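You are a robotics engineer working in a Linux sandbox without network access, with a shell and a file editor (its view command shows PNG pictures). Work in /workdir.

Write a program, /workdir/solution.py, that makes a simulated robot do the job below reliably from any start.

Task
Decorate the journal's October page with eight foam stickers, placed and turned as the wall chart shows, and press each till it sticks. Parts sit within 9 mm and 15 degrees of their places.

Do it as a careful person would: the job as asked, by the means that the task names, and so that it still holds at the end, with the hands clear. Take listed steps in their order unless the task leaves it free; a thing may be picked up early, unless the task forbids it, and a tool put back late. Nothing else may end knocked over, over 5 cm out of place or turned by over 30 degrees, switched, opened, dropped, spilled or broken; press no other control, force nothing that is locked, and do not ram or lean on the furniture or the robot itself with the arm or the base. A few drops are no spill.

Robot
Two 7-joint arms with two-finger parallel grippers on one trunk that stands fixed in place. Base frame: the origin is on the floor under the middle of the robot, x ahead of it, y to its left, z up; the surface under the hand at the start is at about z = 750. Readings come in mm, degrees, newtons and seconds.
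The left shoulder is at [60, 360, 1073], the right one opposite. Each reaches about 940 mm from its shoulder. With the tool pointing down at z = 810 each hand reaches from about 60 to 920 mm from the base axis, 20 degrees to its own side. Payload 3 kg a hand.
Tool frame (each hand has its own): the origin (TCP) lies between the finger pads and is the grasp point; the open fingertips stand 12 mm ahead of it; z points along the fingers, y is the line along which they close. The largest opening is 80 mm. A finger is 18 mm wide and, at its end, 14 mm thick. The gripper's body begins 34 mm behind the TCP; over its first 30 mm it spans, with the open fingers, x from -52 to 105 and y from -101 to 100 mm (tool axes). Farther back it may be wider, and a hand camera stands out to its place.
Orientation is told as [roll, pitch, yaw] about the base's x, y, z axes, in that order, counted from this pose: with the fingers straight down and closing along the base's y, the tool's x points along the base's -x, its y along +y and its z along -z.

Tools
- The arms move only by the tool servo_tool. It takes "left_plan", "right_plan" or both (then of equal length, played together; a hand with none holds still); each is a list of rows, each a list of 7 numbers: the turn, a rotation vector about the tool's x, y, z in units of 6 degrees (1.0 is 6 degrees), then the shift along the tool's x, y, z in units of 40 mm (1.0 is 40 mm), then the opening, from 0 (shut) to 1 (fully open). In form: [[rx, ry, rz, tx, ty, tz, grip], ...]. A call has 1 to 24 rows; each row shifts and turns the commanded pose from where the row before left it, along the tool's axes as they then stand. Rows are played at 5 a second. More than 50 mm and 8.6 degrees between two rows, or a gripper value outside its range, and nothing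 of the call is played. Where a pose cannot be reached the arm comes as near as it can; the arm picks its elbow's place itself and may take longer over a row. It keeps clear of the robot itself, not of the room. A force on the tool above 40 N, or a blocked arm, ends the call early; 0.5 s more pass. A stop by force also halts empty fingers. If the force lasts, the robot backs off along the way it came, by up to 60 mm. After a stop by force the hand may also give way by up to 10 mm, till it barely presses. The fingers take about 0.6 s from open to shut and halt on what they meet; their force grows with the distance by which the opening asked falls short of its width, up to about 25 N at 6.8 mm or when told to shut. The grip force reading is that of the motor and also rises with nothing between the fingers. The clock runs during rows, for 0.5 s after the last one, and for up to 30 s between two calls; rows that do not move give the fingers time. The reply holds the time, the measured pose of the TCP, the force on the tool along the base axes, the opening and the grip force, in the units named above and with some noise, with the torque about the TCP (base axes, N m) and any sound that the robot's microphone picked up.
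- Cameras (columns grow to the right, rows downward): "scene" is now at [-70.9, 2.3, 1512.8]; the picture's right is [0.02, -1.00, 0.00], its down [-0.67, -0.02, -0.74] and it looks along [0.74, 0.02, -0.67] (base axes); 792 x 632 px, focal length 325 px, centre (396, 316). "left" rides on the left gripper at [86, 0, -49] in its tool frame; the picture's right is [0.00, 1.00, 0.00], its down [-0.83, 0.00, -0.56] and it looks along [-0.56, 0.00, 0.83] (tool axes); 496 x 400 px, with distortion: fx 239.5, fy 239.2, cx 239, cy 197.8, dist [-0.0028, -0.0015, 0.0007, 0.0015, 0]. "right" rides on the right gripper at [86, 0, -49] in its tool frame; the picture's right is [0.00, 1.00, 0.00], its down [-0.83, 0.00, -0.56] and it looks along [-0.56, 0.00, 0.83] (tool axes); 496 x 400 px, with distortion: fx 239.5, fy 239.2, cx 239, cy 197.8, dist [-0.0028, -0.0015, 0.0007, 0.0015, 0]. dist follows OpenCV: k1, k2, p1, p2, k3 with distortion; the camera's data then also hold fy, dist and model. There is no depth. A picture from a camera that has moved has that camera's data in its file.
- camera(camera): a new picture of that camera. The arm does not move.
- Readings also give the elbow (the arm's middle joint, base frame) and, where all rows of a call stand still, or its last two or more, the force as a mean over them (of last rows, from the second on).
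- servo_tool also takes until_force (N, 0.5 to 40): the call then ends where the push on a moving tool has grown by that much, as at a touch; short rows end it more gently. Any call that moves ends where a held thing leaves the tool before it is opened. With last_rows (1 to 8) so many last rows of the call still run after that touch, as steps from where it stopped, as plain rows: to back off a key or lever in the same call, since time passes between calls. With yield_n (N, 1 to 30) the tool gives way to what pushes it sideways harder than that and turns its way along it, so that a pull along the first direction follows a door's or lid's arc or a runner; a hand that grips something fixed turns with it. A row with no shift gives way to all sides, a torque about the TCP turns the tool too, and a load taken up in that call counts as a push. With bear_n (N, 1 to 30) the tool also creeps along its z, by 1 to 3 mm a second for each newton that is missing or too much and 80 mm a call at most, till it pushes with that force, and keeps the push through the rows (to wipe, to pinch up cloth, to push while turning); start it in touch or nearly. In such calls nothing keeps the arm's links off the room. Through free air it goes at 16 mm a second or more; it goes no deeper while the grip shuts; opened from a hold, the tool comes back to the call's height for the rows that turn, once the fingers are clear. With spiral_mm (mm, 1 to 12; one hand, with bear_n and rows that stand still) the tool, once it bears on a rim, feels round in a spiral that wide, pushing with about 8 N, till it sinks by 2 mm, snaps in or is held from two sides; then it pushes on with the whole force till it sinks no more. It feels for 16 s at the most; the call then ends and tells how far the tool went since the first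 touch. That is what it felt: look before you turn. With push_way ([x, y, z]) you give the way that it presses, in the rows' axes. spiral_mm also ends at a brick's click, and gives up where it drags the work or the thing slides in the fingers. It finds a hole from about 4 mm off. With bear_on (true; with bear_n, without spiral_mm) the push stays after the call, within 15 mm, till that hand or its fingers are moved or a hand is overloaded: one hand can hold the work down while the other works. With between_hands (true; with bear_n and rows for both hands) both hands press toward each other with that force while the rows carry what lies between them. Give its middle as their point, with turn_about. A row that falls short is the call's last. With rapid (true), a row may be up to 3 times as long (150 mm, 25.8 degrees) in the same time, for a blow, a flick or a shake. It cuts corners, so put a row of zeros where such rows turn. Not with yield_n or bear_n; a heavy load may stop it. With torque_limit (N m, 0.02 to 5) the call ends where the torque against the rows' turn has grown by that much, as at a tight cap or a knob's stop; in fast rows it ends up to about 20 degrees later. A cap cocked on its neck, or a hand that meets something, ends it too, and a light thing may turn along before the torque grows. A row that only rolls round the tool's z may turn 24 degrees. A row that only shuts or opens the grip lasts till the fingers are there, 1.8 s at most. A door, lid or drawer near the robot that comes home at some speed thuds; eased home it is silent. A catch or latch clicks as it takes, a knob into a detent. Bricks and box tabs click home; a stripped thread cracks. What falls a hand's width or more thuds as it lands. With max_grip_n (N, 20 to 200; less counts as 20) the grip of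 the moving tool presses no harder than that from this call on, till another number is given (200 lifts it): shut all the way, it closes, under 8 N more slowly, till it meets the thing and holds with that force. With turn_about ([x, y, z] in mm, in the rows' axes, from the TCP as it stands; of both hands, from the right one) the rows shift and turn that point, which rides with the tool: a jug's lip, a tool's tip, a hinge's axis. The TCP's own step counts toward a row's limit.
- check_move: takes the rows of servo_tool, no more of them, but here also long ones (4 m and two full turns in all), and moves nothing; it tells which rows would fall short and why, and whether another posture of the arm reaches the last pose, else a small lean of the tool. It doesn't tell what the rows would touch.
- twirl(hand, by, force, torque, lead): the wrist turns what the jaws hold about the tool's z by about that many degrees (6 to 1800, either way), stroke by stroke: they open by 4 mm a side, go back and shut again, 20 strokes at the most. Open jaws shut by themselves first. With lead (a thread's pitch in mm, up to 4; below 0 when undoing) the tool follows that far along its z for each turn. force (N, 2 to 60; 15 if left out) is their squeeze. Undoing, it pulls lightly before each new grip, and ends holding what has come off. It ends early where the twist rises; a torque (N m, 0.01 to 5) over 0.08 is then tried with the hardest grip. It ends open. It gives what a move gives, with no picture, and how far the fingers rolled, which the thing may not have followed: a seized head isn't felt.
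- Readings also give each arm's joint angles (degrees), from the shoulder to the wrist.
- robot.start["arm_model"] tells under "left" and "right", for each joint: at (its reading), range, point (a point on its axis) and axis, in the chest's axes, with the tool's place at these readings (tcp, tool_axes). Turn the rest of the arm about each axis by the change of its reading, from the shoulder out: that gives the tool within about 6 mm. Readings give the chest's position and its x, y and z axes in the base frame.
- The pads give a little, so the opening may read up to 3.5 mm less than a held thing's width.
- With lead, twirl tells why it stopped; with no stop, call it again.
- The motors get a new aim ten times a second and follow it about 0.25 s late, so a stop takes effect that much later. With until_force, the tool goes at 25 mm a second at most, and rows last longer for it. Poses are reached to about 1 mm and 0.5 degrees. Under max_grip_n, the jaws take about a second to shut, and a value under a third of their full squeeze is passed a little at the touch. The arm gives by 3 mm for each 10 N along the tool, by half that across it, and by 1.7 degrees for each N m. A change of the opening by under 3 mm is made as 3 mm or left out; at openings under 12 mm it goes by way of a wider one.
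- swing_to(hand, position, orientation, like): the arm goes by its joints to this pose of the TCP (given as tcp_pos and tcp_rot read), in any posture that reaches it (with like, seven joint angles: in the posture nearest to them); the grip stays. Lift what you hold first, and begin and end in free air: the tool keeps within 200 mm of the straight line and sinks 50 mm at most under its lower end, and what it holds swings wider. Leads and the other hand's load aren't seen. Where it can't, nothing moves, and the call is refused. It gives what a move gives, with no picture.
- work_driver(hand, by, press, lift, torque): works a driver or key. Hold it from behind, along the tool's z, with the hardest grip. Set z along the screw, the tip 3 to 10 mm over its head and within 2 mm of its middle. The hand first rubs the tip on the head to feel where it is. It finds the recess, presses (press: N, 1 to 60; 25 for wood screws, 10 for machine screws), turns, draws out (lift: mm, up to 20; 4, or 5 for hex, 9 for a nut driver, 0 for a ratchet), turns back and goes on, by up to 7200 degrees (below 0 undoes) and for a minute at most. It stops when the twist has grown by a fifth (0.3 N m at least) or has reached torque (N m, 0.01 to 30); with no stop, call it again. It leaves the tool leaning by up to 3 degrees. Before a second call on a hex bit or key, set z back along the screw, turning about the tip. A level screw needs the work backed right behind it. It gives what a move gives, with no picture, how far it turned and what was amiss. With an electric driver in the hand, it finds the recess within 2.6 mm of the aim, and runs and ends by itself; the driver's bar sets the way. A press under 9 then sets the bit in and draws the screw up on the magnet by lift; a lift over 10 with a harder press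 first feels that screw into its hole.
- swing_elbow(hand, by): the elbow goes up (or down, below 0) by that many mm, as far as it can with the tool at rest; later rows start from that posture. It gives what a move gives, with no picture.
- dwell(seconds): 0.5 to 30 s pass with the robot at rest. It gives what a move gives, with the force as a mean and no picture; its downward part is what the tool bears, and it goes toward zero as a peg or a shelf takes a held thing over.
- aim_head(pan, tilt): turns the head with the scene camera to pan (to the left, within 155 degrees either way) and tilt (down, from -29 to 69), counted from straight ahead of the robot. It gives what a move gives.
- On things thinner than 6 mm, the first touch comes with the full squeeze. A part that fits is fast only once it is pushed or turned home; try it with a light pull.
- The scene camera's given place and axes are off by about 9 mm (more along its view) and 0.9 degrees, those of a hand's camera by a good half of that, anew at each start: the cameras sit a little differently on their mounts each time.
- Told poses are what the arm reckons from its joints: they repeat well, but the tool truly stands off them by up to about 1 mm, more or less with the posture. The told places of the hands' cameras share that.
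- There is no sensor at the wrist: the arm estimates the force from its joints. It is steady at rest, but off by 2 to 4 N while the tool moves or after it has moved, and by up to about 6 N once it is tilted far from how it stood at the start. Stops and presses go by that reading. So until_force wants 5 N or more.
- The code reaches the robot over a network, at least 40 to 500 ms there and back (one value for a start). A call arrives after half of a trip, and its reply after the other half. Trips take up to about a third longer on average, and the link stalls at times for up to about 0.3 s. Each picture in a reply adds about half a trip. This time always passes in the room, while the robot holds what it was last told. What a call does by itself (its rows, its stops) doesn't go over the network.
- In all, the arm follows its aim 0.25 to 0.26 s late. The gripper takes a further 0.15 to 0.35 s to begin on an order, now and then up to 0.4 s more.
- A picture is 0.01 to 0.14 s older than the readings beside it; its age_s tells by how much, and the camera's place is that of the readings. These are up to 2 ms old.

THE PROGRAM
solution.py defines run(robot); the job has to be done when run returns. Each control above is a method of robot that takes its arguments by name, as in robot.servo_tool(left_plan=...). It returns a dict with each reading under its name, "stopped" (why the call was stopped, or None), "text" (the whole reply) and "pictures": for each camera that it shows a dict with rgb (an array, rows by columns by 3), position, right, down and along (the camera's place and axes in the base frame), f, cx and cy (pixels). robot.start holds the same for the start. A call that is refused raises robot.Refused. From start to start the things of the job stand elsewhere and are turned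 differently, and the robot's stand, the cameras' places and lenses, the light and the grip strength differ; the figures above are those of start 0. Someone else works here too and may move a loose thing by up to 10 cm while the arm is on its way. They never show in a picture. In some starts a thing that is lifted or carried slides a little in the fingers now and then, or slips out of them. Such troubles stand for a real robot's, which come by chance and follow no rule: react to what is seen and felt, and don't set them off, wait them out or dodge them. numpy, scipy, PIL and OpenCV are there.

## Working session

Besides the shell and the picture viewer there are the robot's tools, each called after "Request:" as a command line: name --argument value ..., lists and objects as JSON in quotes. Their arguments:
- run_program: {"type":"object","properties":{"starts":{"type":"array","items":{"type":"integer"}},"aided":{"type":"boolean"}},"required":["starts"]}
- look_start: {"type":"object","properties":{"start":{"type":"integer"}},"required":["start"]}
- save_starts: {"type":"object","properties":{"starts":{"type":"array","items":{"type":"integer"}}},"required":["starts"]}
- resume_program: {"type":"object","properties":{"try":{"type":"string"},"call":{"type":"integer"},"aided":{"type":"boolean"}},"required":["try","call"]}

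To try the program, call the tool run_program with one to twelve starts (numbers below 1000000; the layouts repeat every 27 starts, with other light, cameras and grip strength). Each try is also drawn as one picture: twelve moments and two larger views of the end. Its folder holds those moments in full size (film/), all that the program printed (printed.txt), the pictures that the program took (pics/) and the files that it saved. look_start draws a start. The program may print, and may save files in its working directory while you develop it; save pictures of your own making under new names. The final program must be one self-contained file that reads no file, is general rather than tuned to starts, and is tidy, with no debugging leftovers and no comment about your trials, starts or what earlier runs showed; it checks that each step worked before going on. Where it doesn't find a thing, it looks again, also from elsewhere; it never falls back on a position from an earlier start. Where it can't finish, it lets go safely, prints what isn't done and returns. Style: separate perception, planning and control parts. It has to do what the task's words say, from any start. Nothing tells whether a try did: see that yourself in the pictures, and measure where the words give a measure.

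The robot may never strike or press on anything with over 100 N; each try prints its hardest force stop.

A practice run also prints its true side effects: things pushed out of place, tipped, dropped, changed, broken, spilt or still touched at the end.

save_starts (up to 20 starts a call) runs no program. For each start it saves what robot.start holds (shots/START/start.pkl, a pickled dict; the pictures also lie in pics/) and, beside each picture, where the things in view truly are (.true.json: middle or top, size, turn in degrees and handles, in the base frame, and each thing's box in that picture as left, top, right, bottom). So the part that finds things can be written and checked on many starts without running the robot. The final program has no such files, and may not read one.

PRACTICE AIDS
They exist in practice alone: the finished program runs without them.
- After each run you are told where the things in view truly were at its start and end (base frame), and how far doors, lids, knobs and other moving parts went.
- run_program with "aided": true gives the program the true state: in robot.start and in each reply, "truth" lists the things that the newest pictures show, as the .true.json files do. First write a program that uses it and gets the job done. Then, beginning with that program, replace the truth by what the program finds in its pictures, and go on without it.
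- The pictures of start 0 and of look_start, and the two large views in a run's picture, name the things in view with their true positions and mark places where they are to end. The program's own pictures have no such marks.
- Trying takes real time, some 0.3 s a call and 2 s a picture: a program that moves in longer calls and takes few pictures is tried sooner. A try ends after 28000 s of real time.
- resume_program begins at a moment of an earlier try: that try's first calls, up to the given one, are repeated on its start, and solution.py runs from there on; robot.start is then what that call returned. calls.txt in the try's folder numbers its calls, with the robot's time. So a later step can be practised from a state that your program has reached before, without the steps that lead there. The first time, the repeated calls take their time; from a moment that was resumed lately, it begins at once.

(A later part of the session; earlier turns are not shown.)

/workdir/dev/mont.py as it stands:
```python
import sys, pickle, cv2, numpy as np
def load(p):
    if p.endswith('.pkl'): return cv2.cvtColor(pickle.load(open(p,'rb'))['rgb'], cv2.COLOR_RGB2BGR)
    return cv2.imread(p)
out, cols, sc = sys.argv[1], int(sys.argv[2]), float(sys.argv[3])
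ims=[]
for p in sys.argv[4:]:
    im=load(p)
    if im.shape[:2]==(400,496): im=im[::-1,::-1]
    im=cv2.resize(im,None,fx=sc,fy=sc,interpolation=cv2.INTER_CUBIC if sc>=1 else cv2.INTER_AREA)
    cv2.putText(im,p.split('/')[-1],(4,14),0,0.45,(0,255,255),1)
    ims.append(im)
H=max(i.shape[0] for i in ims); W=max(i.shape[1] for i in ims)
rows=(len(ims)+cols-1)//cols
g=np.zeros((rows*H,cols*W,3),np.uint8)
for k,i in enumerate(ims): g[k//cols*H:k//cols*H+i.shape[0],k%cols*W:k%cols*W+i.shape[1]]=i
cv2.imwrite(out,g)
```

```bash
cd /workdir && cat parts/p6_planning.py
```

```text
# ---------------------------------------------------------------------------------------------
# Planning: what the arms can reach and where they fit
# ---------------------------------------------------------------------------------------------

SHOULDER = {"left": np.array([60.0, 360.0, 1073.0]), "right": np.array([60.0, -360.0, 1073.0])}
PARKED = {"left": np.array([585.0, 570.0, 1030.0, 0.0, 0.0]),
          "right": np.array([585.0, -570.0, 1030.0, 0.0, 0.0])}
MEETING = {"left": np.array([460.0, 0.0, 1110.0, -135.0, 0.0]),    # here the fingers can cross
           "right": np.array([460.0, 0.0, 1110.0, 135.0, 0.0])}
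PARKED_JOINTS = [-22.0, 5.0, 0.0, 120.0, 0.0, 55.0, -22.0]    # postures with room in all joints
MEETING_JOINTS = [27.0, -3.0, 14.0, 116.0, 0.0, 67.0, -93.0]
HANDS_APART = 290.0     # between the working hand and the parked one
MIDDLE_TWIST = {"left": -45.0, "right": 45.0}   # of the last joint's range, from the arm's plane
MOST_TWIST = 152.0
UPPER_ARM, FOREARM, FOREARM_KINK = 326.6, 392.8, 12.1
WRIST_HEIGHT, WRIST_OFFSET = 207.0, 88.0
LEAST_STRETCH, MOST_STRETCH = 300.0, 712.0      # from shoulder to wrist
TILTS = (0.0, 8.0, -8.0, 14.0, -14.0, 20.0, -20.0, 25.0, -25.0, 32.0, 40.0)
CARRY_Z = RAIL_Z + 34.0
HOVER = 35.0


def box_surface(low, high):
    spans = [np.linspace(a, b, int(np.ceil((b - a) / 16.0)) + 1) for a, b in zip(low, high)]
    points = np.array(list(product(*spans)))
    return points[np.any((points == low) | (points == high), 1)]


# The hand's surface in tool axes: body, side box, camera and its stalk, flange, button housing.
HAND_POINTS = np.concatenate([
    box_surface((-23, -102, -108), (23, 102, -34)),
    box_surface((-52, -16, -80), (-28, 16, -45)),
    box_surface((74, -22, -84), (106, 22, -52)),
    box_surface((28, -5, -92), (76, 5, -78)),
    *(at_height(45.0 * heading(np.arange(0.0, 360.0, 20.0)), z) for z in (-105, -125, -145, -165)),
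    box_surface((-36, -90, -160), (36, -45, -110)),
])
# The fingers with what they may hold, and their tips, which may pass closer over the rack.
FINGER_POINTS = box_surface((-22, -54, -34), (22, 54, -4))
TIP_POINTS = box_surface((-16, -54, TIP_REACH), (16, 54, TIP_REACH))


def subdivided(waypoints, most_mm, most_degrees):
    """Poses along straight legs between waypoints, the first left out."""
    poses = []
    for start, end in zip(waypoints, waypoints[1:]):
        count = max(np.linalg.norm((end - start)[:3]) / most_mm,
                    np.linalg.norm((end - start)[3:]) / most_degrees, 1)
        poses.extend(np.linspace(start, end, int(np.ceil(count)) + 1)[1:])
    return np.array(poses)


def twist_of(hand, poses):
    return poses[..., 3] - bearing(poses[..., :2] - SHOULDER[hand][:2]) - MIDDLE_TWIST[hand]


def within_twist(hand, poses):
    """The same poses, with whole turns added to their yaw as the last joint needs them."""
    twist = twist_of(hand, poses)
    return poses + (wrapped(twist) - twist)[..., None] * [0, 0, 0, 1, 0]


def posture(hand, poses):
    """With the elbow up: the wrist's place, the forearm's direction, and the wrist's bend."""
    pointing = tool_axes(poses)[..., 2]
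    above = poses[:, :3] - WRIST_HEIGHT * pointing
    forearm = level = unit((above - SHOULDER[hand]) * [1, 1, 0])
    for _ in range(3):
        ahead = forearm + 0.5 * level
        ahead = unit(ahead - np.sum(ahead * pointing, 1, keepdims=True) * pointing)
        wrist = above - WRIST_OFFSET * ahead
        span = wrist - SHOULDER[hand]
        stretch = np.linalg.norm(span, axis=1)
        cosine = (FOREARM ** 2 + stretch ** 2 - UPPER_ARM ** 2) / (2 * FOREARM * stretch)
        dip = (np.arccos(np.clip(cosine, -1, 1)) - np.arcsin(span[:, 2] / stretch)
               + np.radians(FOREARM_KINK))
        level = unit(span * [1, 1, 0])
        forearm = level * np.cos(dip)[:, None] - np.outer(np.sin(dip), [0, 0, 1])
    return wrist, forearm, np.degrees(np.arcsin(np.sum(forearm * ahead, 1)))


def reach_costs(hand, poses):
    """0 for poses that are comfortably reached, infinite for those that aren't reached."""
    wrist, _, bend = posture(hand, poses)
    stretch = np.linalg.norm(wrist - SHOULDER[hand], axis=1)
    twist = np.abs(twist_of(hand, poses))
    apart = np.linalg.norm(poses[:, :2] - PARKED[hand][:2] * [1, -1], axis=1)
    excesses = [stretch - MOST_STRETCH + 22, LEAST_STRETCH + 22 - stretch, 15 - bend,
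                twist - MOST_TWIST + 15, HANDS_APART + 22 - apart]
    cost = np.sum((np.maximum(excesses, 0) / 15) ** 2, 0)
    reached = (LEAST_STRETCH < stretch) & (stretch < MOST_STRETCH)
    reached &= (bend > -12) & (twist < MOST_TWIST) & (apart > HANDS_APART)
    return np.where(reached, cost, np.inf)


def clearances(hand, poses, obstacles, points=HAND_POINTS):
    """Least distance of hand, wrist and forearm from what stands on the desk."""
    axes = tool_axes(poses)
    surface = poses[:, None, :3] + points @ axes.transpose(0, 2, 1)
    wrist, forearm, _ = posture(hand, poses)
    balls = [(poses[:, :3] - WRIST_HEIGHT * axes[..., 2], 52), (wrist, 62),
             (wrist - 90 * forearm, 70), (wrist - 180 * forearm, 75)]
    return np.min([obstacles.gap(surface).min(1)]
                  + [obstacles.gap(middle) - radius for middle, radius in balls], 0)


def travel_clearances(hand, poses, obstacles):
    """The same with the fingers, whose tips keep some more room over tall things."""
    tips = poses[:, None, :3] + TIP_POINTS @ tool_axes(poses).transpose(0, 2, 1)
    tips[..., 2] = np.maximum(tips[..., 2] - 18.0, RAIL_Z + 40.0)
    return np.minimum(clearances(hand, poses, obstacles, np.r_[HAND_POINTS, FINGER_POINTS]),
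                      obstacles.gap(tips).min(1))


def pose_costs(hand, poses, obstacles, measure=clearances):
    cost = reach_costs(hand, poses)
    reached = np.isfinite(cost)
    gap = measure(hand, poses[reached], obstacles)
    cost[reached] += np.where(gap > 2, (np.maximum(18 - gap, 0) / 8) ** 3, np.inf)
    return cost


def approach_costs(hand, poses, obstacles):
    """The cost of poses that are come to from a little above."""
    cost = pose_costs(hand, poses, obstacles)
    fits = np.isfinite(cost)
    cost[fits] = np.maximum(cost[fits], pose_costs(hand, raised(poses[fits], 15.0), obstacles))
    return cost


def way_up(hand, pose, rise, obstacles):
    """A pose above another, a little aside if that keeps the hand clearer; and the way's gap."""
    shifts = np.r_[[[0.0, 0.0]], min(0.4 * rise, 20.0) * heading(np.arange(0.0, 360.0, 45.0))]
    tops = raised(pose, rise) + np.pad(shifts, ((0, 0), (0, 3)))
    ways = np.linspace(pose, tops, 7)[1:]
    gaps = clearances(hand, ways.reshape(-1, 5), obstacles).reshape(ways.shape[:2])
    merit = np.minimum(gaps, 14.0).mean(0) - 0.5 * shifts.any(1)
    best = np.argmax(merit - np.minimum(reach_costs(hand, tops), 50.0))
    return tops[best], gaps[:, best].min()


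def hover_over(hand, pose, obstacles):
    """Where the last look before a contact is taken: higher where the camera hangs low."""
    rise = max(HOVER - min(pose[4], 0.0), CARRY_Z + 6.0 - pose[2])
    return way_up(hand, pose, rise, obstacles)[0]


def room_below(poses, obstacles):
    """How far the TCP is from standing over anything taller than the rack."""
    return obstacles.gap(at_height(poses[:, :2], RAIL_Z + 25.0))


def level_route(hand, start, goal, obstacles, floor, margin, berth):
    """Waypoints up to a height, around what stands in the way, and down; or None.

    The hand keeps a margin from all things, and what it holds a berth from being over tall
    ones. Near an end of the route, it need not do better than that end itself.
    """
    ends, gaps = zip(*(way_up(hand, end, max(floor - end[2], 0.0), obstacles)
                       for end in (start, goal)))
    own_gaps = clearances(hand, np.array([start, goal]), obstacles)
    if floor > CARRY_Z and np.any(gaps < np.minimum(own_gaps - 1.5, margin)):
        return None
    first, last = ends = np.array(ends)
    end_gaps = travel_clearances(hand, ends, obstacles)
    berth = min(berth, *room_below(ends, obstacles) - 1.5)
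    strained = np.isinf(reach_costs(hand, ends))

    def passable(one, other):
        poses = subdivided([one, other], 15.0, 6.0)
        from_ends = np.linalg.norm(poses[:, None, :3] - ends[:, :3], axis=2)
        needed = np.minimum(margin, np.min(end_gaps - 1.5 + 0.1 * from_ends, 1))
        excused = np.any(from_ends[:, strained] < 100.0, 1)
        return (np.all(np.isfinite(reach_costs(hand, poses)) | excused)
                and room_below(poses, obstacles).min() >= berth
                and np.all(travel_clearances(hand, poses, obstacles) >= needed))

    if passable(first, last):
        return [first, last, goal]
    rings = (radius * heading(np.arange(0.0, 360.0, 45.0)) for radius in (60, 130, 210, 300))
    shifts = np.pad(np.r_[[[0.0, 0.0]], *rings], ((0, 0), (0, 3)))
    exits = [pose for pose in first + shifts if passable(first, pose)]
    entries = [pose for pose in last + shifts if passable(pose, last)]
    routes = [[first, one, other, last, goal] for one, other in product(exits, entries)]
    routes.sort(key=lambda route: np.linalg.norm(np.diff(route, axis=0)[:, :3], axis=1).sum())
    return next((route for route in routes if passable(route[1], route[2])), None)


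def plan_route(hand, start, goal, obstacles, carrying):
    """Waypoints from one pose to another, as low as the things on the desk allow."""
    berth, over_all = 12.0 if carrying else -np.inf, obstacles.highest + 60.0
    for limits in ((CARRY_Z, 25.0, berth), (CARRY_Z, 14.0, berth), (CARRY_Z + 40, 14.0, berth),
                   (over_all - 65, 14.0, berth), (over_all, 14.0, berth), (over_all, 14.0, -np.inf),
                   (CARRY_Z + 40, 5.0, -np.inf), (CARRY_Z, 5.0, -np.inf)):
        route = level_route(hand, start, goal, obstacles, *limits)
        if route:
            return route
    raise OutOfReach(f"the {hand} arm has no free way")


def aimed_poses(target, distance, yaws, tilts):
    """Poses whose camera has the target at this distance, in the part that no finger hides."""
    poses = np.pad(grid(yaws, tilts).reshape(-1, 2), ((0, 0), (3, 0)))
    slant = np.radians(CAMERA_SLANT - 9.0 - poses[:, 4])
    sight = np.c_[heading(poses[:, 3]) * np.sin(slant)[:, None], -np.cos(slant)]
    poses[:, :3] = target - distance * sight - tool_axes(poses) @ CAMERA_AT
    return poses


def plan_view(hand, target, distance, obstacles, like, steadiness=0.3):
    """Cost and pose of a steep, clear view of a point, turned not far from a given pose."""
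    yaws = like[3] + np.arange(-180.0, 180.0, 15.0)
    tilts = np.r_[like[4], np.arange(-15.0, 31.0, 10.0)]
    farther = np.array([1.0, 1.2, 1.45])
    poses = np.concatenate([aimed_poses(target, distance * by, yaws, tilts) for by in farther])
    poses = within_twist(hand, poses)
    cost = pose_costs(hand, poses, obstacles, travel_clearances)
    cost += np.repeat(4.0 * (farther - 1), len(poses) // len(farther))
    cost += ((CAMERA_SLANT - 9.0 - poses[:, 4]) / 30) ** 2
    cost += steadiness * np.abs(poses[:, 3:] - like[3:]) @ [1 / 60, 1 / 20]
    eyes = poses[:, :3] + tool_axes(poses) @ CAMERA_AT
    sight_lines = target + np.linspace(0.25, 0.95, 12)[:, None, None] * (eyes - target)
    cost += 3.0 * np.clip(1.0 - obstacles.gap(sight_lines).min(0) / 15.0, 0.0, 1.0)
    cost[poses[:, 2] < target[2] + 50] = np.inf
    return cost.min(), poses[cost.argmin()]


# ---------------------------------------------------------------------------------------------
# Planning: how the fingers meet a sticker
# ---------------------------------------------------------------------------------------------

PICK_PLAY = 4.5      # between a finger that comes down and the sticker beside it
RELEASE_PLAY = 2.0   # the same when the finger leaves
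SQUASH = 6.0         # the most by which the opening asked falls short of a sticker's width
DEPTHS = (0.0, 2.5, 5.0, 7.5)     # of the fingertips under a sticker that they take
LIFTS = (0.0, THICKNESS + 1.0)    # of fingertips that let go: on the page, or over neighbours
PAD_SWELL = 1.5      # by which a pad stands out behind its tip, where deep grips hold
POOR_HOLD = 20.0     # the cost of a grip that the sticker will hardly stay in
TABLE_COST = 8.0     # of laying a sticker down off the page
HANDING_DEPTH = 5.0  # of the fingertips that take a sticker from the other hand

# A contact: the TCP's place and the hand's yaw in the sticker's axes, the hand's tilt, how deep
# the fingers go under the sticker, the span that they must clear, and the sticker's width
# between the pads.
CONTACT = np.dtype([(name, float) for name in
                    ("x", "y", "yaw", "tilt", "depth", "span", "width", "cost")])


def alone(contact):
    return np.rec.array([tuple(contact)], CONTACT)


def tip_span(tilt, height):
    """From where to where a finger reaches ahead of the TCP, up to a height over its tip."""
    angle = np.radians(np.maximum(np.abs(tilt), 1e-3))
    edge = FINGER_HALF_WIDTH * np.cos(angle) - TIP_REACH * np.sin(angle)
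    near = edge - np.minimum(height / np.tan(angle), 2 * FINGER_HALF_WIDTH * np.cos(angle))
    far = edge + height * np.tan(angle)
    return np.where(tilt >= 0, [near, far], [-far, -near])


def tilt_cost(tilt):
    return (tilt / (22.0 if tilt > 0 else 16.0)) ** 2


def flanks(outline, yaw):
    """Functions for how far a sticker reaches to the left and to the right of a hand's heading."""
    ahead, left = turned(outline, -yaw).T
    order = np.roll(np.arange(len(ahead)), -ahead.argmin())
    split = ahead[order].argmax()
    sides = sorted((order[:split + 1], order[:split - 1:-1]), key=lambda side: -left[side].mean())
    return [lambda at, side=side, sign=sign: np.interp(at, ahead[side], sign * left[side])
            for side, sign in zip(sides, (1, -1))]


def holding_costs(sides, swivelled, stations):
    """For pads at rows of stations along the flanks: how readily the sticker gets out of them."""
    bearing_at, slopes, lengths, width = [], [], [], 0.0
    for flank in sides:
        reach = flank(stations)
        dent = np.maximum(reach - reach.max(1, keepdims=True) + 2.0, 0)
        share = dent / dent.sum(1, keepdims=True)
        bearing_at.append(np.sum(share * stations, 1))
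        slopes.append(np.sum(share * (flank(stations + 1) - flank(stations - 1)) / 2, 1))
        lengths.append(dent.mean(1) / 2.0 * np.ptp(stations[0]))
        width += reach.max(1)
    skew = (bearing_at[0] - bearing_at[1]) / np.maximum(width, 1.0)
    slide = np.maximum(np.abs(slopes[0] + skew), np.abs(slopes[1] - skew))
    narrowest = np.min([one(stations).max(1) + other(stations).max(1)
                        for one, other in swivelled], 0)
    cost = ((slide / 0.2) ** 2 + 1.85 * np.maximum(width - narrowest, 0)
            + 1.0 - np.max(lengths, 0) / 24 - np.min(lengths, 0) / 36)
    cost = (cost + ndimage.maximum_filter1d(cost, 5)) / 2    # the hand may be a little off
    return cost + 1.5 * np.maximum(cost - 2.0, 0) + (np.mean(bearing_at, 0) / 10) ** 2


@lru_cache(maxsize=None)
def grip_contacts(side):
    """Edge grips all round a sticker: across its middle, and deep ones also toward its ends."""
    contacts, middles = [], np.arange(-18.0, 18.1, 1.5)
    across_middle, *toward_ends = (np.abs(middles - middle) <= reach for middle, reach in
                                   ((0, 6), (-10, 1), (10, 1), (-14, 1), (14, 1)))
    for yaw in np.arange(0.0, 360.0, 6.0):
        left, right = flanks(side.outline, yaw)
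        swivelled = [flanks(side.outline, yaw + by) for by in (-10, -5, 5, 10)]
        ahead = turned(side.outline, -yaw)[:, 0]
        off_the_end = (middles < ahead.min() + 6.0) | (middles > ahead.max() - 6.0)
        for tilt, depth in product(TILTS, DEPTHS):
            # Where nothing supports an edge, only a pad that reaches under it can hold it.
            pad = np.linspace(*tip_span(tilt, depth - 1.0 if depth else 2.5), 13)
            tcps = middles - pad.mean()
            costs = holding_costs((left, right), swivelled, tcps[:, None] + pad)
            for part in [across_middle, *(toward_ends if depth else [])]:
                allowed = np.where(part & ~off_the_end, costs, np.inf)
                cost, tcp = allowed.min(), tcps[allowed.argmin()]
                if depth and cost > (POOR_HOLD if part is across_middle else 12.0):
                    continue
                # A poor grip on a sticker that lies flat at least turns it toward a better one.
                cost = min(cost, POOR_HOLD + 0.2 * (cost - POOR_HOLD), 1.5 * POOR_HOLD)
                reaches = left(tcp + pad).max(), right(tcp + pad).max()
                aside = (reaches[0] - reaches[1]) / 2
                swept = tcp + np.linspace(*tip_span(tilt, depth + 4.5) + [-1.5, 1.5], 13)
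                span = 2 * max(left(swept).max() - aside, right(swept).max() + aside)
                contacts.append((*turned([tcp, aside], yaw), yaw, tilt, depth,
                                 span + 2 * PAD_SWELL * (depth > 0), sum(reaches),
                                 cost + tilt_cost(tilt) + 0.04 * depth * (depth - 11.5)))
    return np.rec.array(contacts, CONTACT)


def press_contacts():
    """Ways to set the shut fingertips on a sticker's middle, or close to it."""
    ways = product(np.arange(0.0, 360.0, 6.0), TILTS, (0.0, -3.0, 3.0, -6.0, 6.0))
    return np.rec.array([(*turned([aside - tip_span(tilt, 0.5).mean(), 0.0], yaw), yaw, tilt,
                          0, 0, 0, tilt_cost(tilt) + (aside / 4.0) ** 2)
                         for yaw, tilt, aside in ways], CONTACT)


def contact_poses(hand, contacts, place):
    """Poses of these contacts, with the fingertips level with the sticker's underside."""
    xy = place.outward(np.stack([contacts.x, contacts.y], -1))
    z = place.z - THICKNESS + tip_depth(contacts.tilt)
    poses = np.stack([xy[..., 0], xy[..., 1], z, place.turn + contacts.yaw, contacts.tilt], -1)
    return within_twist(hand, poses)


def finger_costs(contacts, poses, clutter, play):
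    """Cost of bringing the fingertips close to low things, given as points on their tops."""
    tips = poses[:, 2:3] - tip_depth(poses[:, 4:])
    near = np.linalg.norm(clutter[:, :2] - poses[:, :2].mean(0), axis=1) < 70
    clutter = clutter[near & (clutter[:, 2] > tips.min() + 1.0)]
    ahead, left = np.moveaxis(turned(clutter[:, :2] - poses[:, None, :2], -poses[:, 3:4]), -1, 0)
    over_tips = clutter[:, 2] - tips
    back, front = tip_span(poses[:, 4:], np.maximum(over_tips, 0.0) + 0.5)
    inner = (contacts.width[:, None] - SQUASH) / 2
    outer = contacts.span[:, None] / 2 + play + FINGER_THICKNESS
    gaps = np.max([back - ahead, ahead - front, inner - np.abs(left), np.abs(left) - outer], 0)
    gap = np.where(over_tips > 1.0, gaps, np.inf).min(1, initial=10.0)
    return np.where(gap > 0.5, (np.maximum(5.0 - gap, 0) / 2) ** 2, 40.0 - 5.0 * gap)


class Surroundings(NamedTuple):
    obstacles: Obstacles
    clutter: np.ndarray     # points on the tops of the low things that the fingers must keep off


def on_rail(place):
    return abs(place.z - RAIL_Z - THICKNESS) < 0.01


def picking_costs(hand, grips, place, around):
    """Only on a rail can the fingers reach under a sticker, which gives the surer hold."""
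    if on_rail(place):
        cost = (grips.depth == 0) * (3.0 + (grips.tilt / 9.0) ** 2)
    else:
        cost = np.where(grips.depth == 0, 0.0, np.inf)
    poses = contact_poses(hand, grips, place)
    poses[:, 2] -= grips.depth
    fits = np.isfinite(cost)
    cost[fits] += approach_costs(hand, poses[fits], around.obstacles)
    fits = np.isfinite(cost)
    if fits.any():
        cost[fits] += finger_costs(grips[fits], poses[fits], around.clutter, PICK_PLAY)
    return cost


def leaning_costs(grips, place, level):
    """The cost of gripping a leaning sticker as if it lay at a level place.

    Both edges between the pads should stand well over the fingertips, and about equally high.
    """
    if not place.lean:
        return np.zeros(len(grips))
    ahead = heading(place.turn + grips.yaw)
    pads = place.outward(np.c_[grips.x, grips.y]) + (ahead.T * tip_span(grips.tilt, 2.5).mean(0)).T
    half = turned(ahead, 90.0) * grips.width[:, None] / 2
    edges = np.array([place.face_height(pads + half), place.face_height(pads - half)])
    hold = edges.min(0) - level.z + THICKNESS
    slope = np.ptp(edges, axis=0) / grips.width
    cost = (np.maximum(5.5 - hold, 0) / 1.2) ** 2 + (slope / 0.15) ** 2
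    return np.where(hold > 1.5, cost + (place.offset_from(level)[0] / 5.0) ** 2, np.inf)


def release_costs(grips, poses, around):
    """For each of the lifts: the cost of letting go there, with the fall that follows."""
    return np.array([finger_costs(grips, raised(poses, lift), around.clutter, RELEASE_PLAY)
                     + lift * (lift + 2 * grips.depth) / 30.0 for lift in LIFTS])


def laying_costs(hand, grips, place, around):
    poses = contact_poses(hand, grips, place)
    cost = approach_costs(hand, poses, around.obstacles)
    fits = np.isfinite(cost)
    if fits.any():
        cost[fits] += release_costs(grips[fits], poses[fits], around).min(0)
    return cost


def offering_pose(hand, grip):
    """The pose in which an upturned hand holds a sticker out, level, to the other."""
    return MEETING[hand] + [0.0, 0.0, 0.0, 0.0, grip.tilt - 180.0]


def offered(pose, grip):
    """In an upturned hand that took a sticker by its back: the face's place, and the fingertips."""
    frame = hand_place(raised(pose, tip_depth(grip.tilt)))
    middle = turned([grip.x, grip.y], -grip.yaw) * [1, -1]
    ahead = -np.linspace(*tip_span(grip.tilt, THICKNESS + HANDING_DEPTH), 7)
    aside = (grip.width - SQUASH) / 2 + np.linspace(0.0, 24.0, 7)
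    fingertips = frame.outward(grid(ahead, np.r_[aside, -aside]).reshape(-1, 2))
    return frame.carrying(Place(*middle, 0.0, 180.0 + grip.yaw)), at_height(fingertips, frame.z)


def receiving_costs(hand, grips, place, fingertips):
    """The costs of gripping a sticker between the other hand's fingertips."""
    fits = (grips.tilt == 0) & (grips.depth == HANDING_DEPTH)
    poses = raised(contact_poses(hand, grips[fits], place), -HANDING_DEPTH)
    cost = np.full(len(grips), np.inf)
    cost[fits] = (finger_costs(grips[fits], poses, fingertips, PICK_PLAY)
                  + reach_costs(hand, poses) + ((poses[:, 3] - MEETING[hand][3]) / 90.0) ** 2)
    return cost


@lru_cache(maxsize=None)
def handing_costs(sticker):
    """For each grip on a sticker's back, the cost of the best that the other hand can add."""
    def least(grip):
        offer = offered(offering_pose("left", grip), grip)
        return np.min(on_face.cost + receiving_costs("right", on_face, *offer))

    on_face = grip_contacts(sticker.face)
    return np.array([np.inf if grip.depth or abs(grip.tilt) > 25 else least(grip)
                     for grip in grip_contacts(sticker.back)])


class Choice(NamedTuple):
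    cost: float
    hand: str
    contact: np.record


def cheapest(costs, contacts):
    """The best of the contacts, given their costs for each hand."""
    return min((Choice(cost.min(), hand, contacts[cost.argmin()]) for hand, cost in costs.items()),
               key=lambda choice: choice.cost)


def plan_transfer(grips, at_source, at_end, rests, around, relay_cost):
    """The cost of taking a sticker to its end, from each hand's costs there and at its source.

    With it comes the next move: a choice of grip and, where no grip suits both places, the
    resting place on which the sticker is first laid, else None.
    """
    def leg(known, other_costs, rest, keep):
        choices = []
        for hand in HANDS:
            best = np.argsort(known[hand])[:keep]
            cost = known[hand][best] + other_costs(hand, grips[best], rest, around)
            choices.append(cheapest({hand: cost}, grips[best]))
        return min(choices, key=lambda choice: choice.cost)

    firsts = {hand: grips.cost + at_source[hand] for hand in HANDS}
    seconds = {hand: np.where(grips.depth, np.inf, grips.cost + at_end[hand]) for hand in HANDS}
    direct = cheapest({hand: firsts[hand] + at_end[hand] for hand in HANDS}, grips)
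    total, best = direct.cost, (direct, None)
    least = sum(min(map(np.min, costs.values())) for costs in (firsts, seconds))
    for rest in rests:
        detour = relay_cost + TABLE_COST * (rest.z < PAGE_Z)
        if total <= least + detour + 0.3:
            break
        first = leg(firsts, laying_costs, rest, 40)
        cost = detour + first.cost + leg(seconds, picking_costs, rest, 30).cost
        if cost < total:
            total, best = cost, (first, rest)
    return total, best
```

```bash
cd /workdir && P=runs/046_start2021/pics; python3 dev/mont.py /tmp/m.png 3 1 $P/263_left.png $P/267_left.png $P/274_right.png $P/509_right.png $P/515_right.png $P/521_right.png
```

```text
(no output)
```

View /tmp/m.png

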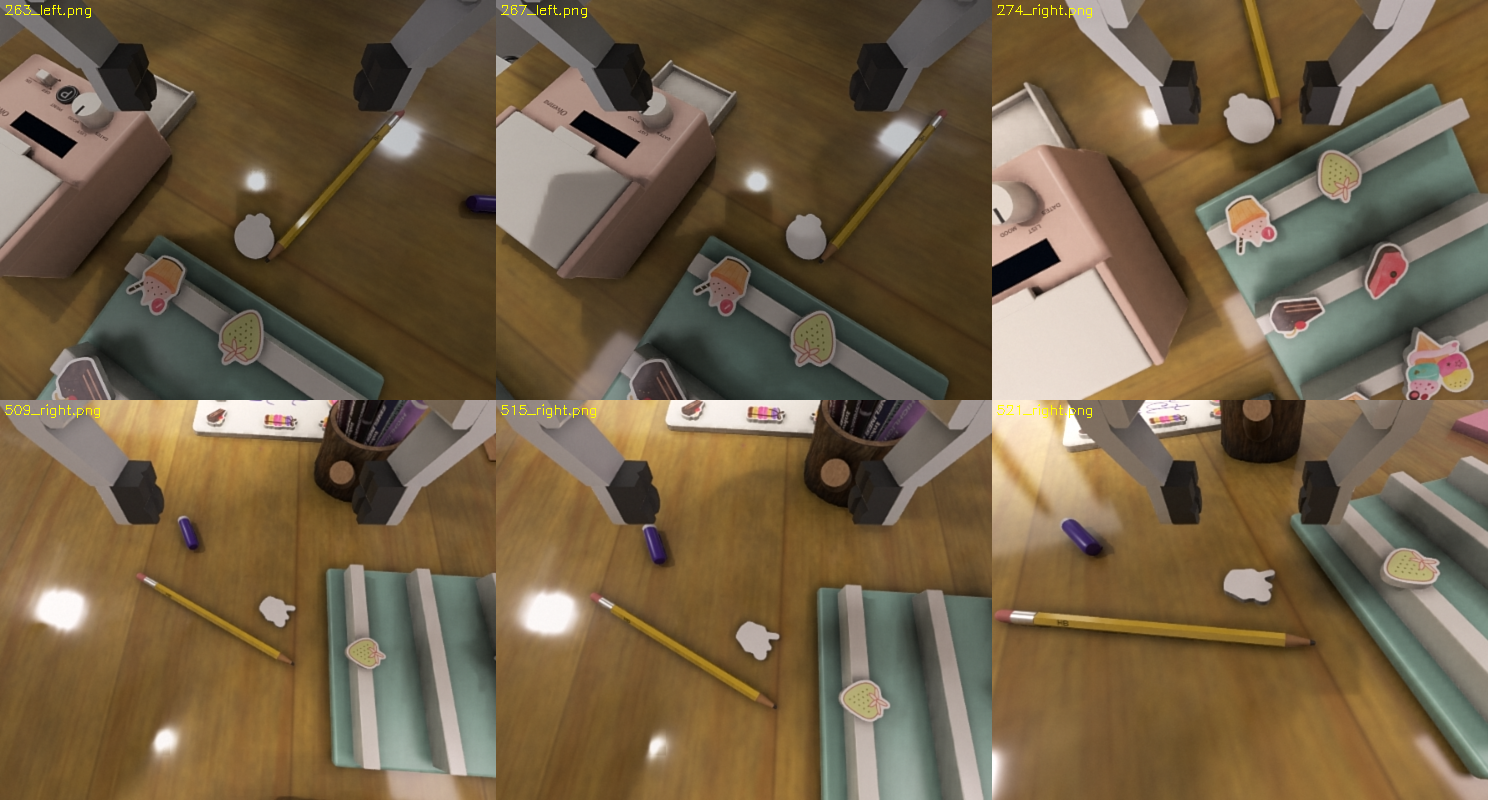

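```bash
cd /workdir && sed -n 1,157p parts/p2_view.py | head -80; cat dev/lib.py | head -40
```

```text
# ---------------------------------------------------------------------------------------------
# Perception: pictures
# ---------------------------------------------------------------------------------------------

def edge_sides(layer, fine, coarse, noise):
    detail = cv2.GaussianBlur(layer, (0, 0), fine) - cv2.GaussianBlur(layer, (0, 0), coarse)
    return detail / np.hypot(detail, noise)


class View:
    """A picture of a hand camera, with the pose of the tool that it was taken from."""

    def __init__(self, picture, opening, mount):
        """mount: how the camera sits off its told place; a shift in tool axes, and a roll."""
        self.picture, self.opening = picture, opening
        self.rgb = np.asarray(picture["rgb"], np.float32)
        self.lens = np.array([[picture["f"], 0, picture["cx"]],
                              [0, picture.get("fy", picture["f"]), picture["cy"]], [0, 0, 1]])
        self.distortion = np.array(picture.get("dist", np.zeros(5)), float)
        told = unit(np.array([picture["right"], picture["down"], picture["along"]], float))
        cos, sin = heading(CAMERA_SLANT)
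        self.axes = told.T @ [[0, 1, 0], [-cos, 0, -sin], [-sin, 0, cos]]
        self.tcp = picture["position"] - self.axes @ CAMERA_AT
        self.eye = self.from_tool(CAMERA_AT + mount[:3])
        self.camera_axes = Rotation.from_euler("z", mount[3], degrees=True).as_matrix() @ told

    def with_mount(self, mount):
        return View(self.picture, self.opening, mount)

    def from_tool(self, points):
        return self.tcp + points @ self.axes.T

    def pixels(self, points):
        """Column and row of base-frame points; far outside for what lies beside or behind."""
        local = (points - self.eye) @ self.camera_axes.T
        depth = np.maximum(local[..., 2], 0.3 * np.linalg.norm(local, axis=-1))
        x, y = local[..., 0] / depth, local[..., 1] / depth
        k1, k2, p1, p2, k3 = self.distortion
        r2 = np.minimum(x * x + y * y, 2.0)
        gain = 1 + r2 * (k1 + r2 * (k2 + r2 * k3))
        x, y = (x * gain + 2 * p1 * x * y + p2 * (r2 + 2 * x * x),
                y * gain + 2 * p2 * x * y + p1 * (r2 + 2 * y * y))
        pixels = np.stack([x, y], -1) * np.diag(self.lens)[:2] + self.lens[:2, 2]
        return np.where(local[..., 2:] > 0, pixels, -1e4)

    def rays(self, pixels):
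        """Base-frame directions of pixels, of length 1 along the camera's view."""
        flat = cv2.undistortPoints(np.asarray(pixels, float).reshape(-1, 1, 2), self.lens,
                                   self.distortion)
        return at_height(flat[:, 0], 1.0) @ self.camera_axes

    def on_level(self, pixels, z):
        rays = self.rays(pixels)
        return (self.eye + rays * (z - self.eye[2]) / np.minimum(rays[:, 2:], -1e-3))[:, :2]

    def sample(self, layer, points):
        """Values of a layer of the picture at a two-dimensional array of base-frame points."""
        return cv2.remap(layer, self.pixels(points).astype(np.float32), None, cv2.INTER_LINEAR)

    @cached_property
    def free(self):
        """1 where the hand's own fingers don't hide the scene."""
        free = np.ones(self.rgb.shape[:2], np.float32)
        inner = self.opening / 2
        pad = box_corners((-9.5, inner - 0.5, -11), (9.5, inner + 15, TIP_REACH + 0.5))
        shank = np.r_[box_corners((-9.5, inner + 3, -8), (9.5, inner + 17, -8)),
                      box_corners((-11, inner - 1, -40), (11, inner + 27, -40))]
        for side, part in product((-1, 1), (pad, shank)):
            corners = self.pixels(self.from_tool(part * [1, side, 1]))
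            cv2.fillConvexPoly(free, cv2.convexHull(np.round(corners).astype(np.int32)), 0.0)
        return free

    @cached_property
    def logs(self):
        """Logarithms of red, green and blue: shade and colour cast only add to them."""
        return np.log(cv2.GaussianBlur(self.rgb, (0, 0), 0.6) + 10.0)

    @cached_property
import glob, pickle, sys
exec(''.join(open(f).read() for f in sorted(glob.glob('/workdir/parts/p*.py'))))
STARTS=(0,2,3,6,8,9,10,14,19,21,24,28)
NAMES=['ice cream','donut','ice lolly','macaron','strawberry','cupcake','cheesecake','chocolate cake']
def oldview(f,hand,mount=np.zeros(4)):
    p=pickle.load(open(f,'rb')); L=p['last']
    R=Rotation.from_euler('xyz',L[hand+'_tcp_rot'],degrees=True).as_matrix()@np.diag([-1.,1,-1])
    v=View(p,L[hand+'_grip_width'],mount); v.truth={t['name']:t for t in p['truth'] or []}
    return v
def chart_of(s):
    for t in (s,s+4,0):
        if t not in STARTS: continue
        v=oldview(f'/workdir/runs/010_start{t}/chartC.pkl','left'); c=find_chart_frame(v)
        if c is not None: return v,c,read_chart(v,c)
np.set_printoptions(linewidth=200,suppress=True,precision=2)
def newview(f,mount=np.zeros(4)):
    p,tcp,axes,op,truth,pose=pickle.load(open(f,'rb'))
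    v=View(p,op,mount); v.truth={t['name']:t for t in truth or []}; v.pose=pose; return v
import json
def picview(f,opening=80.,mount=np.zeros(4)):
    p=json.load(open(f[:-4]+'.json')); p['rgb']=cv2.imread(f)[...,::-1]
    C=np.array([p['right'],p['down'],p['along']]); s,c=np.sin(np.radians(34.2)),np.cos(np.radians(34.2))
    axes=C.T@np.array([[0,1,0],[-c,0,-s],[-s,0,c]])
    v=View(p,opening,mount)
    v.pose=np.r_[v.tcp,bearing(axes[:2,1])-90,np.degrees(np.arcsin(axes[2,0]))]; return v
def run_chart(d):
    """mounts and chart of a run folder"""
    M={}; chart=None
    for h in HANDS:
        for f in [f for f in sorted(glob.glob(f'{d}/pics/*_{h}.png')) if '/000_' not in f][:8]:
            v=picview(f)
            if v.pose[4]>-40: break
            if h not in M:
                mk={s:pad_marks(v,s) for s in (-1,1)}; m=measure_mount(v,mk) if all(mk.values()) else None
                if m is not None: M[h]=m
            if h=='left' and v.tcp[0]>800 and chart is None:
                c=find_chart_frame(v); chart=read_chart(v,c) if c is not None else None
        M.setdefault(h,np.zeros(4))
    return M,chart
def run_pics(d):
```

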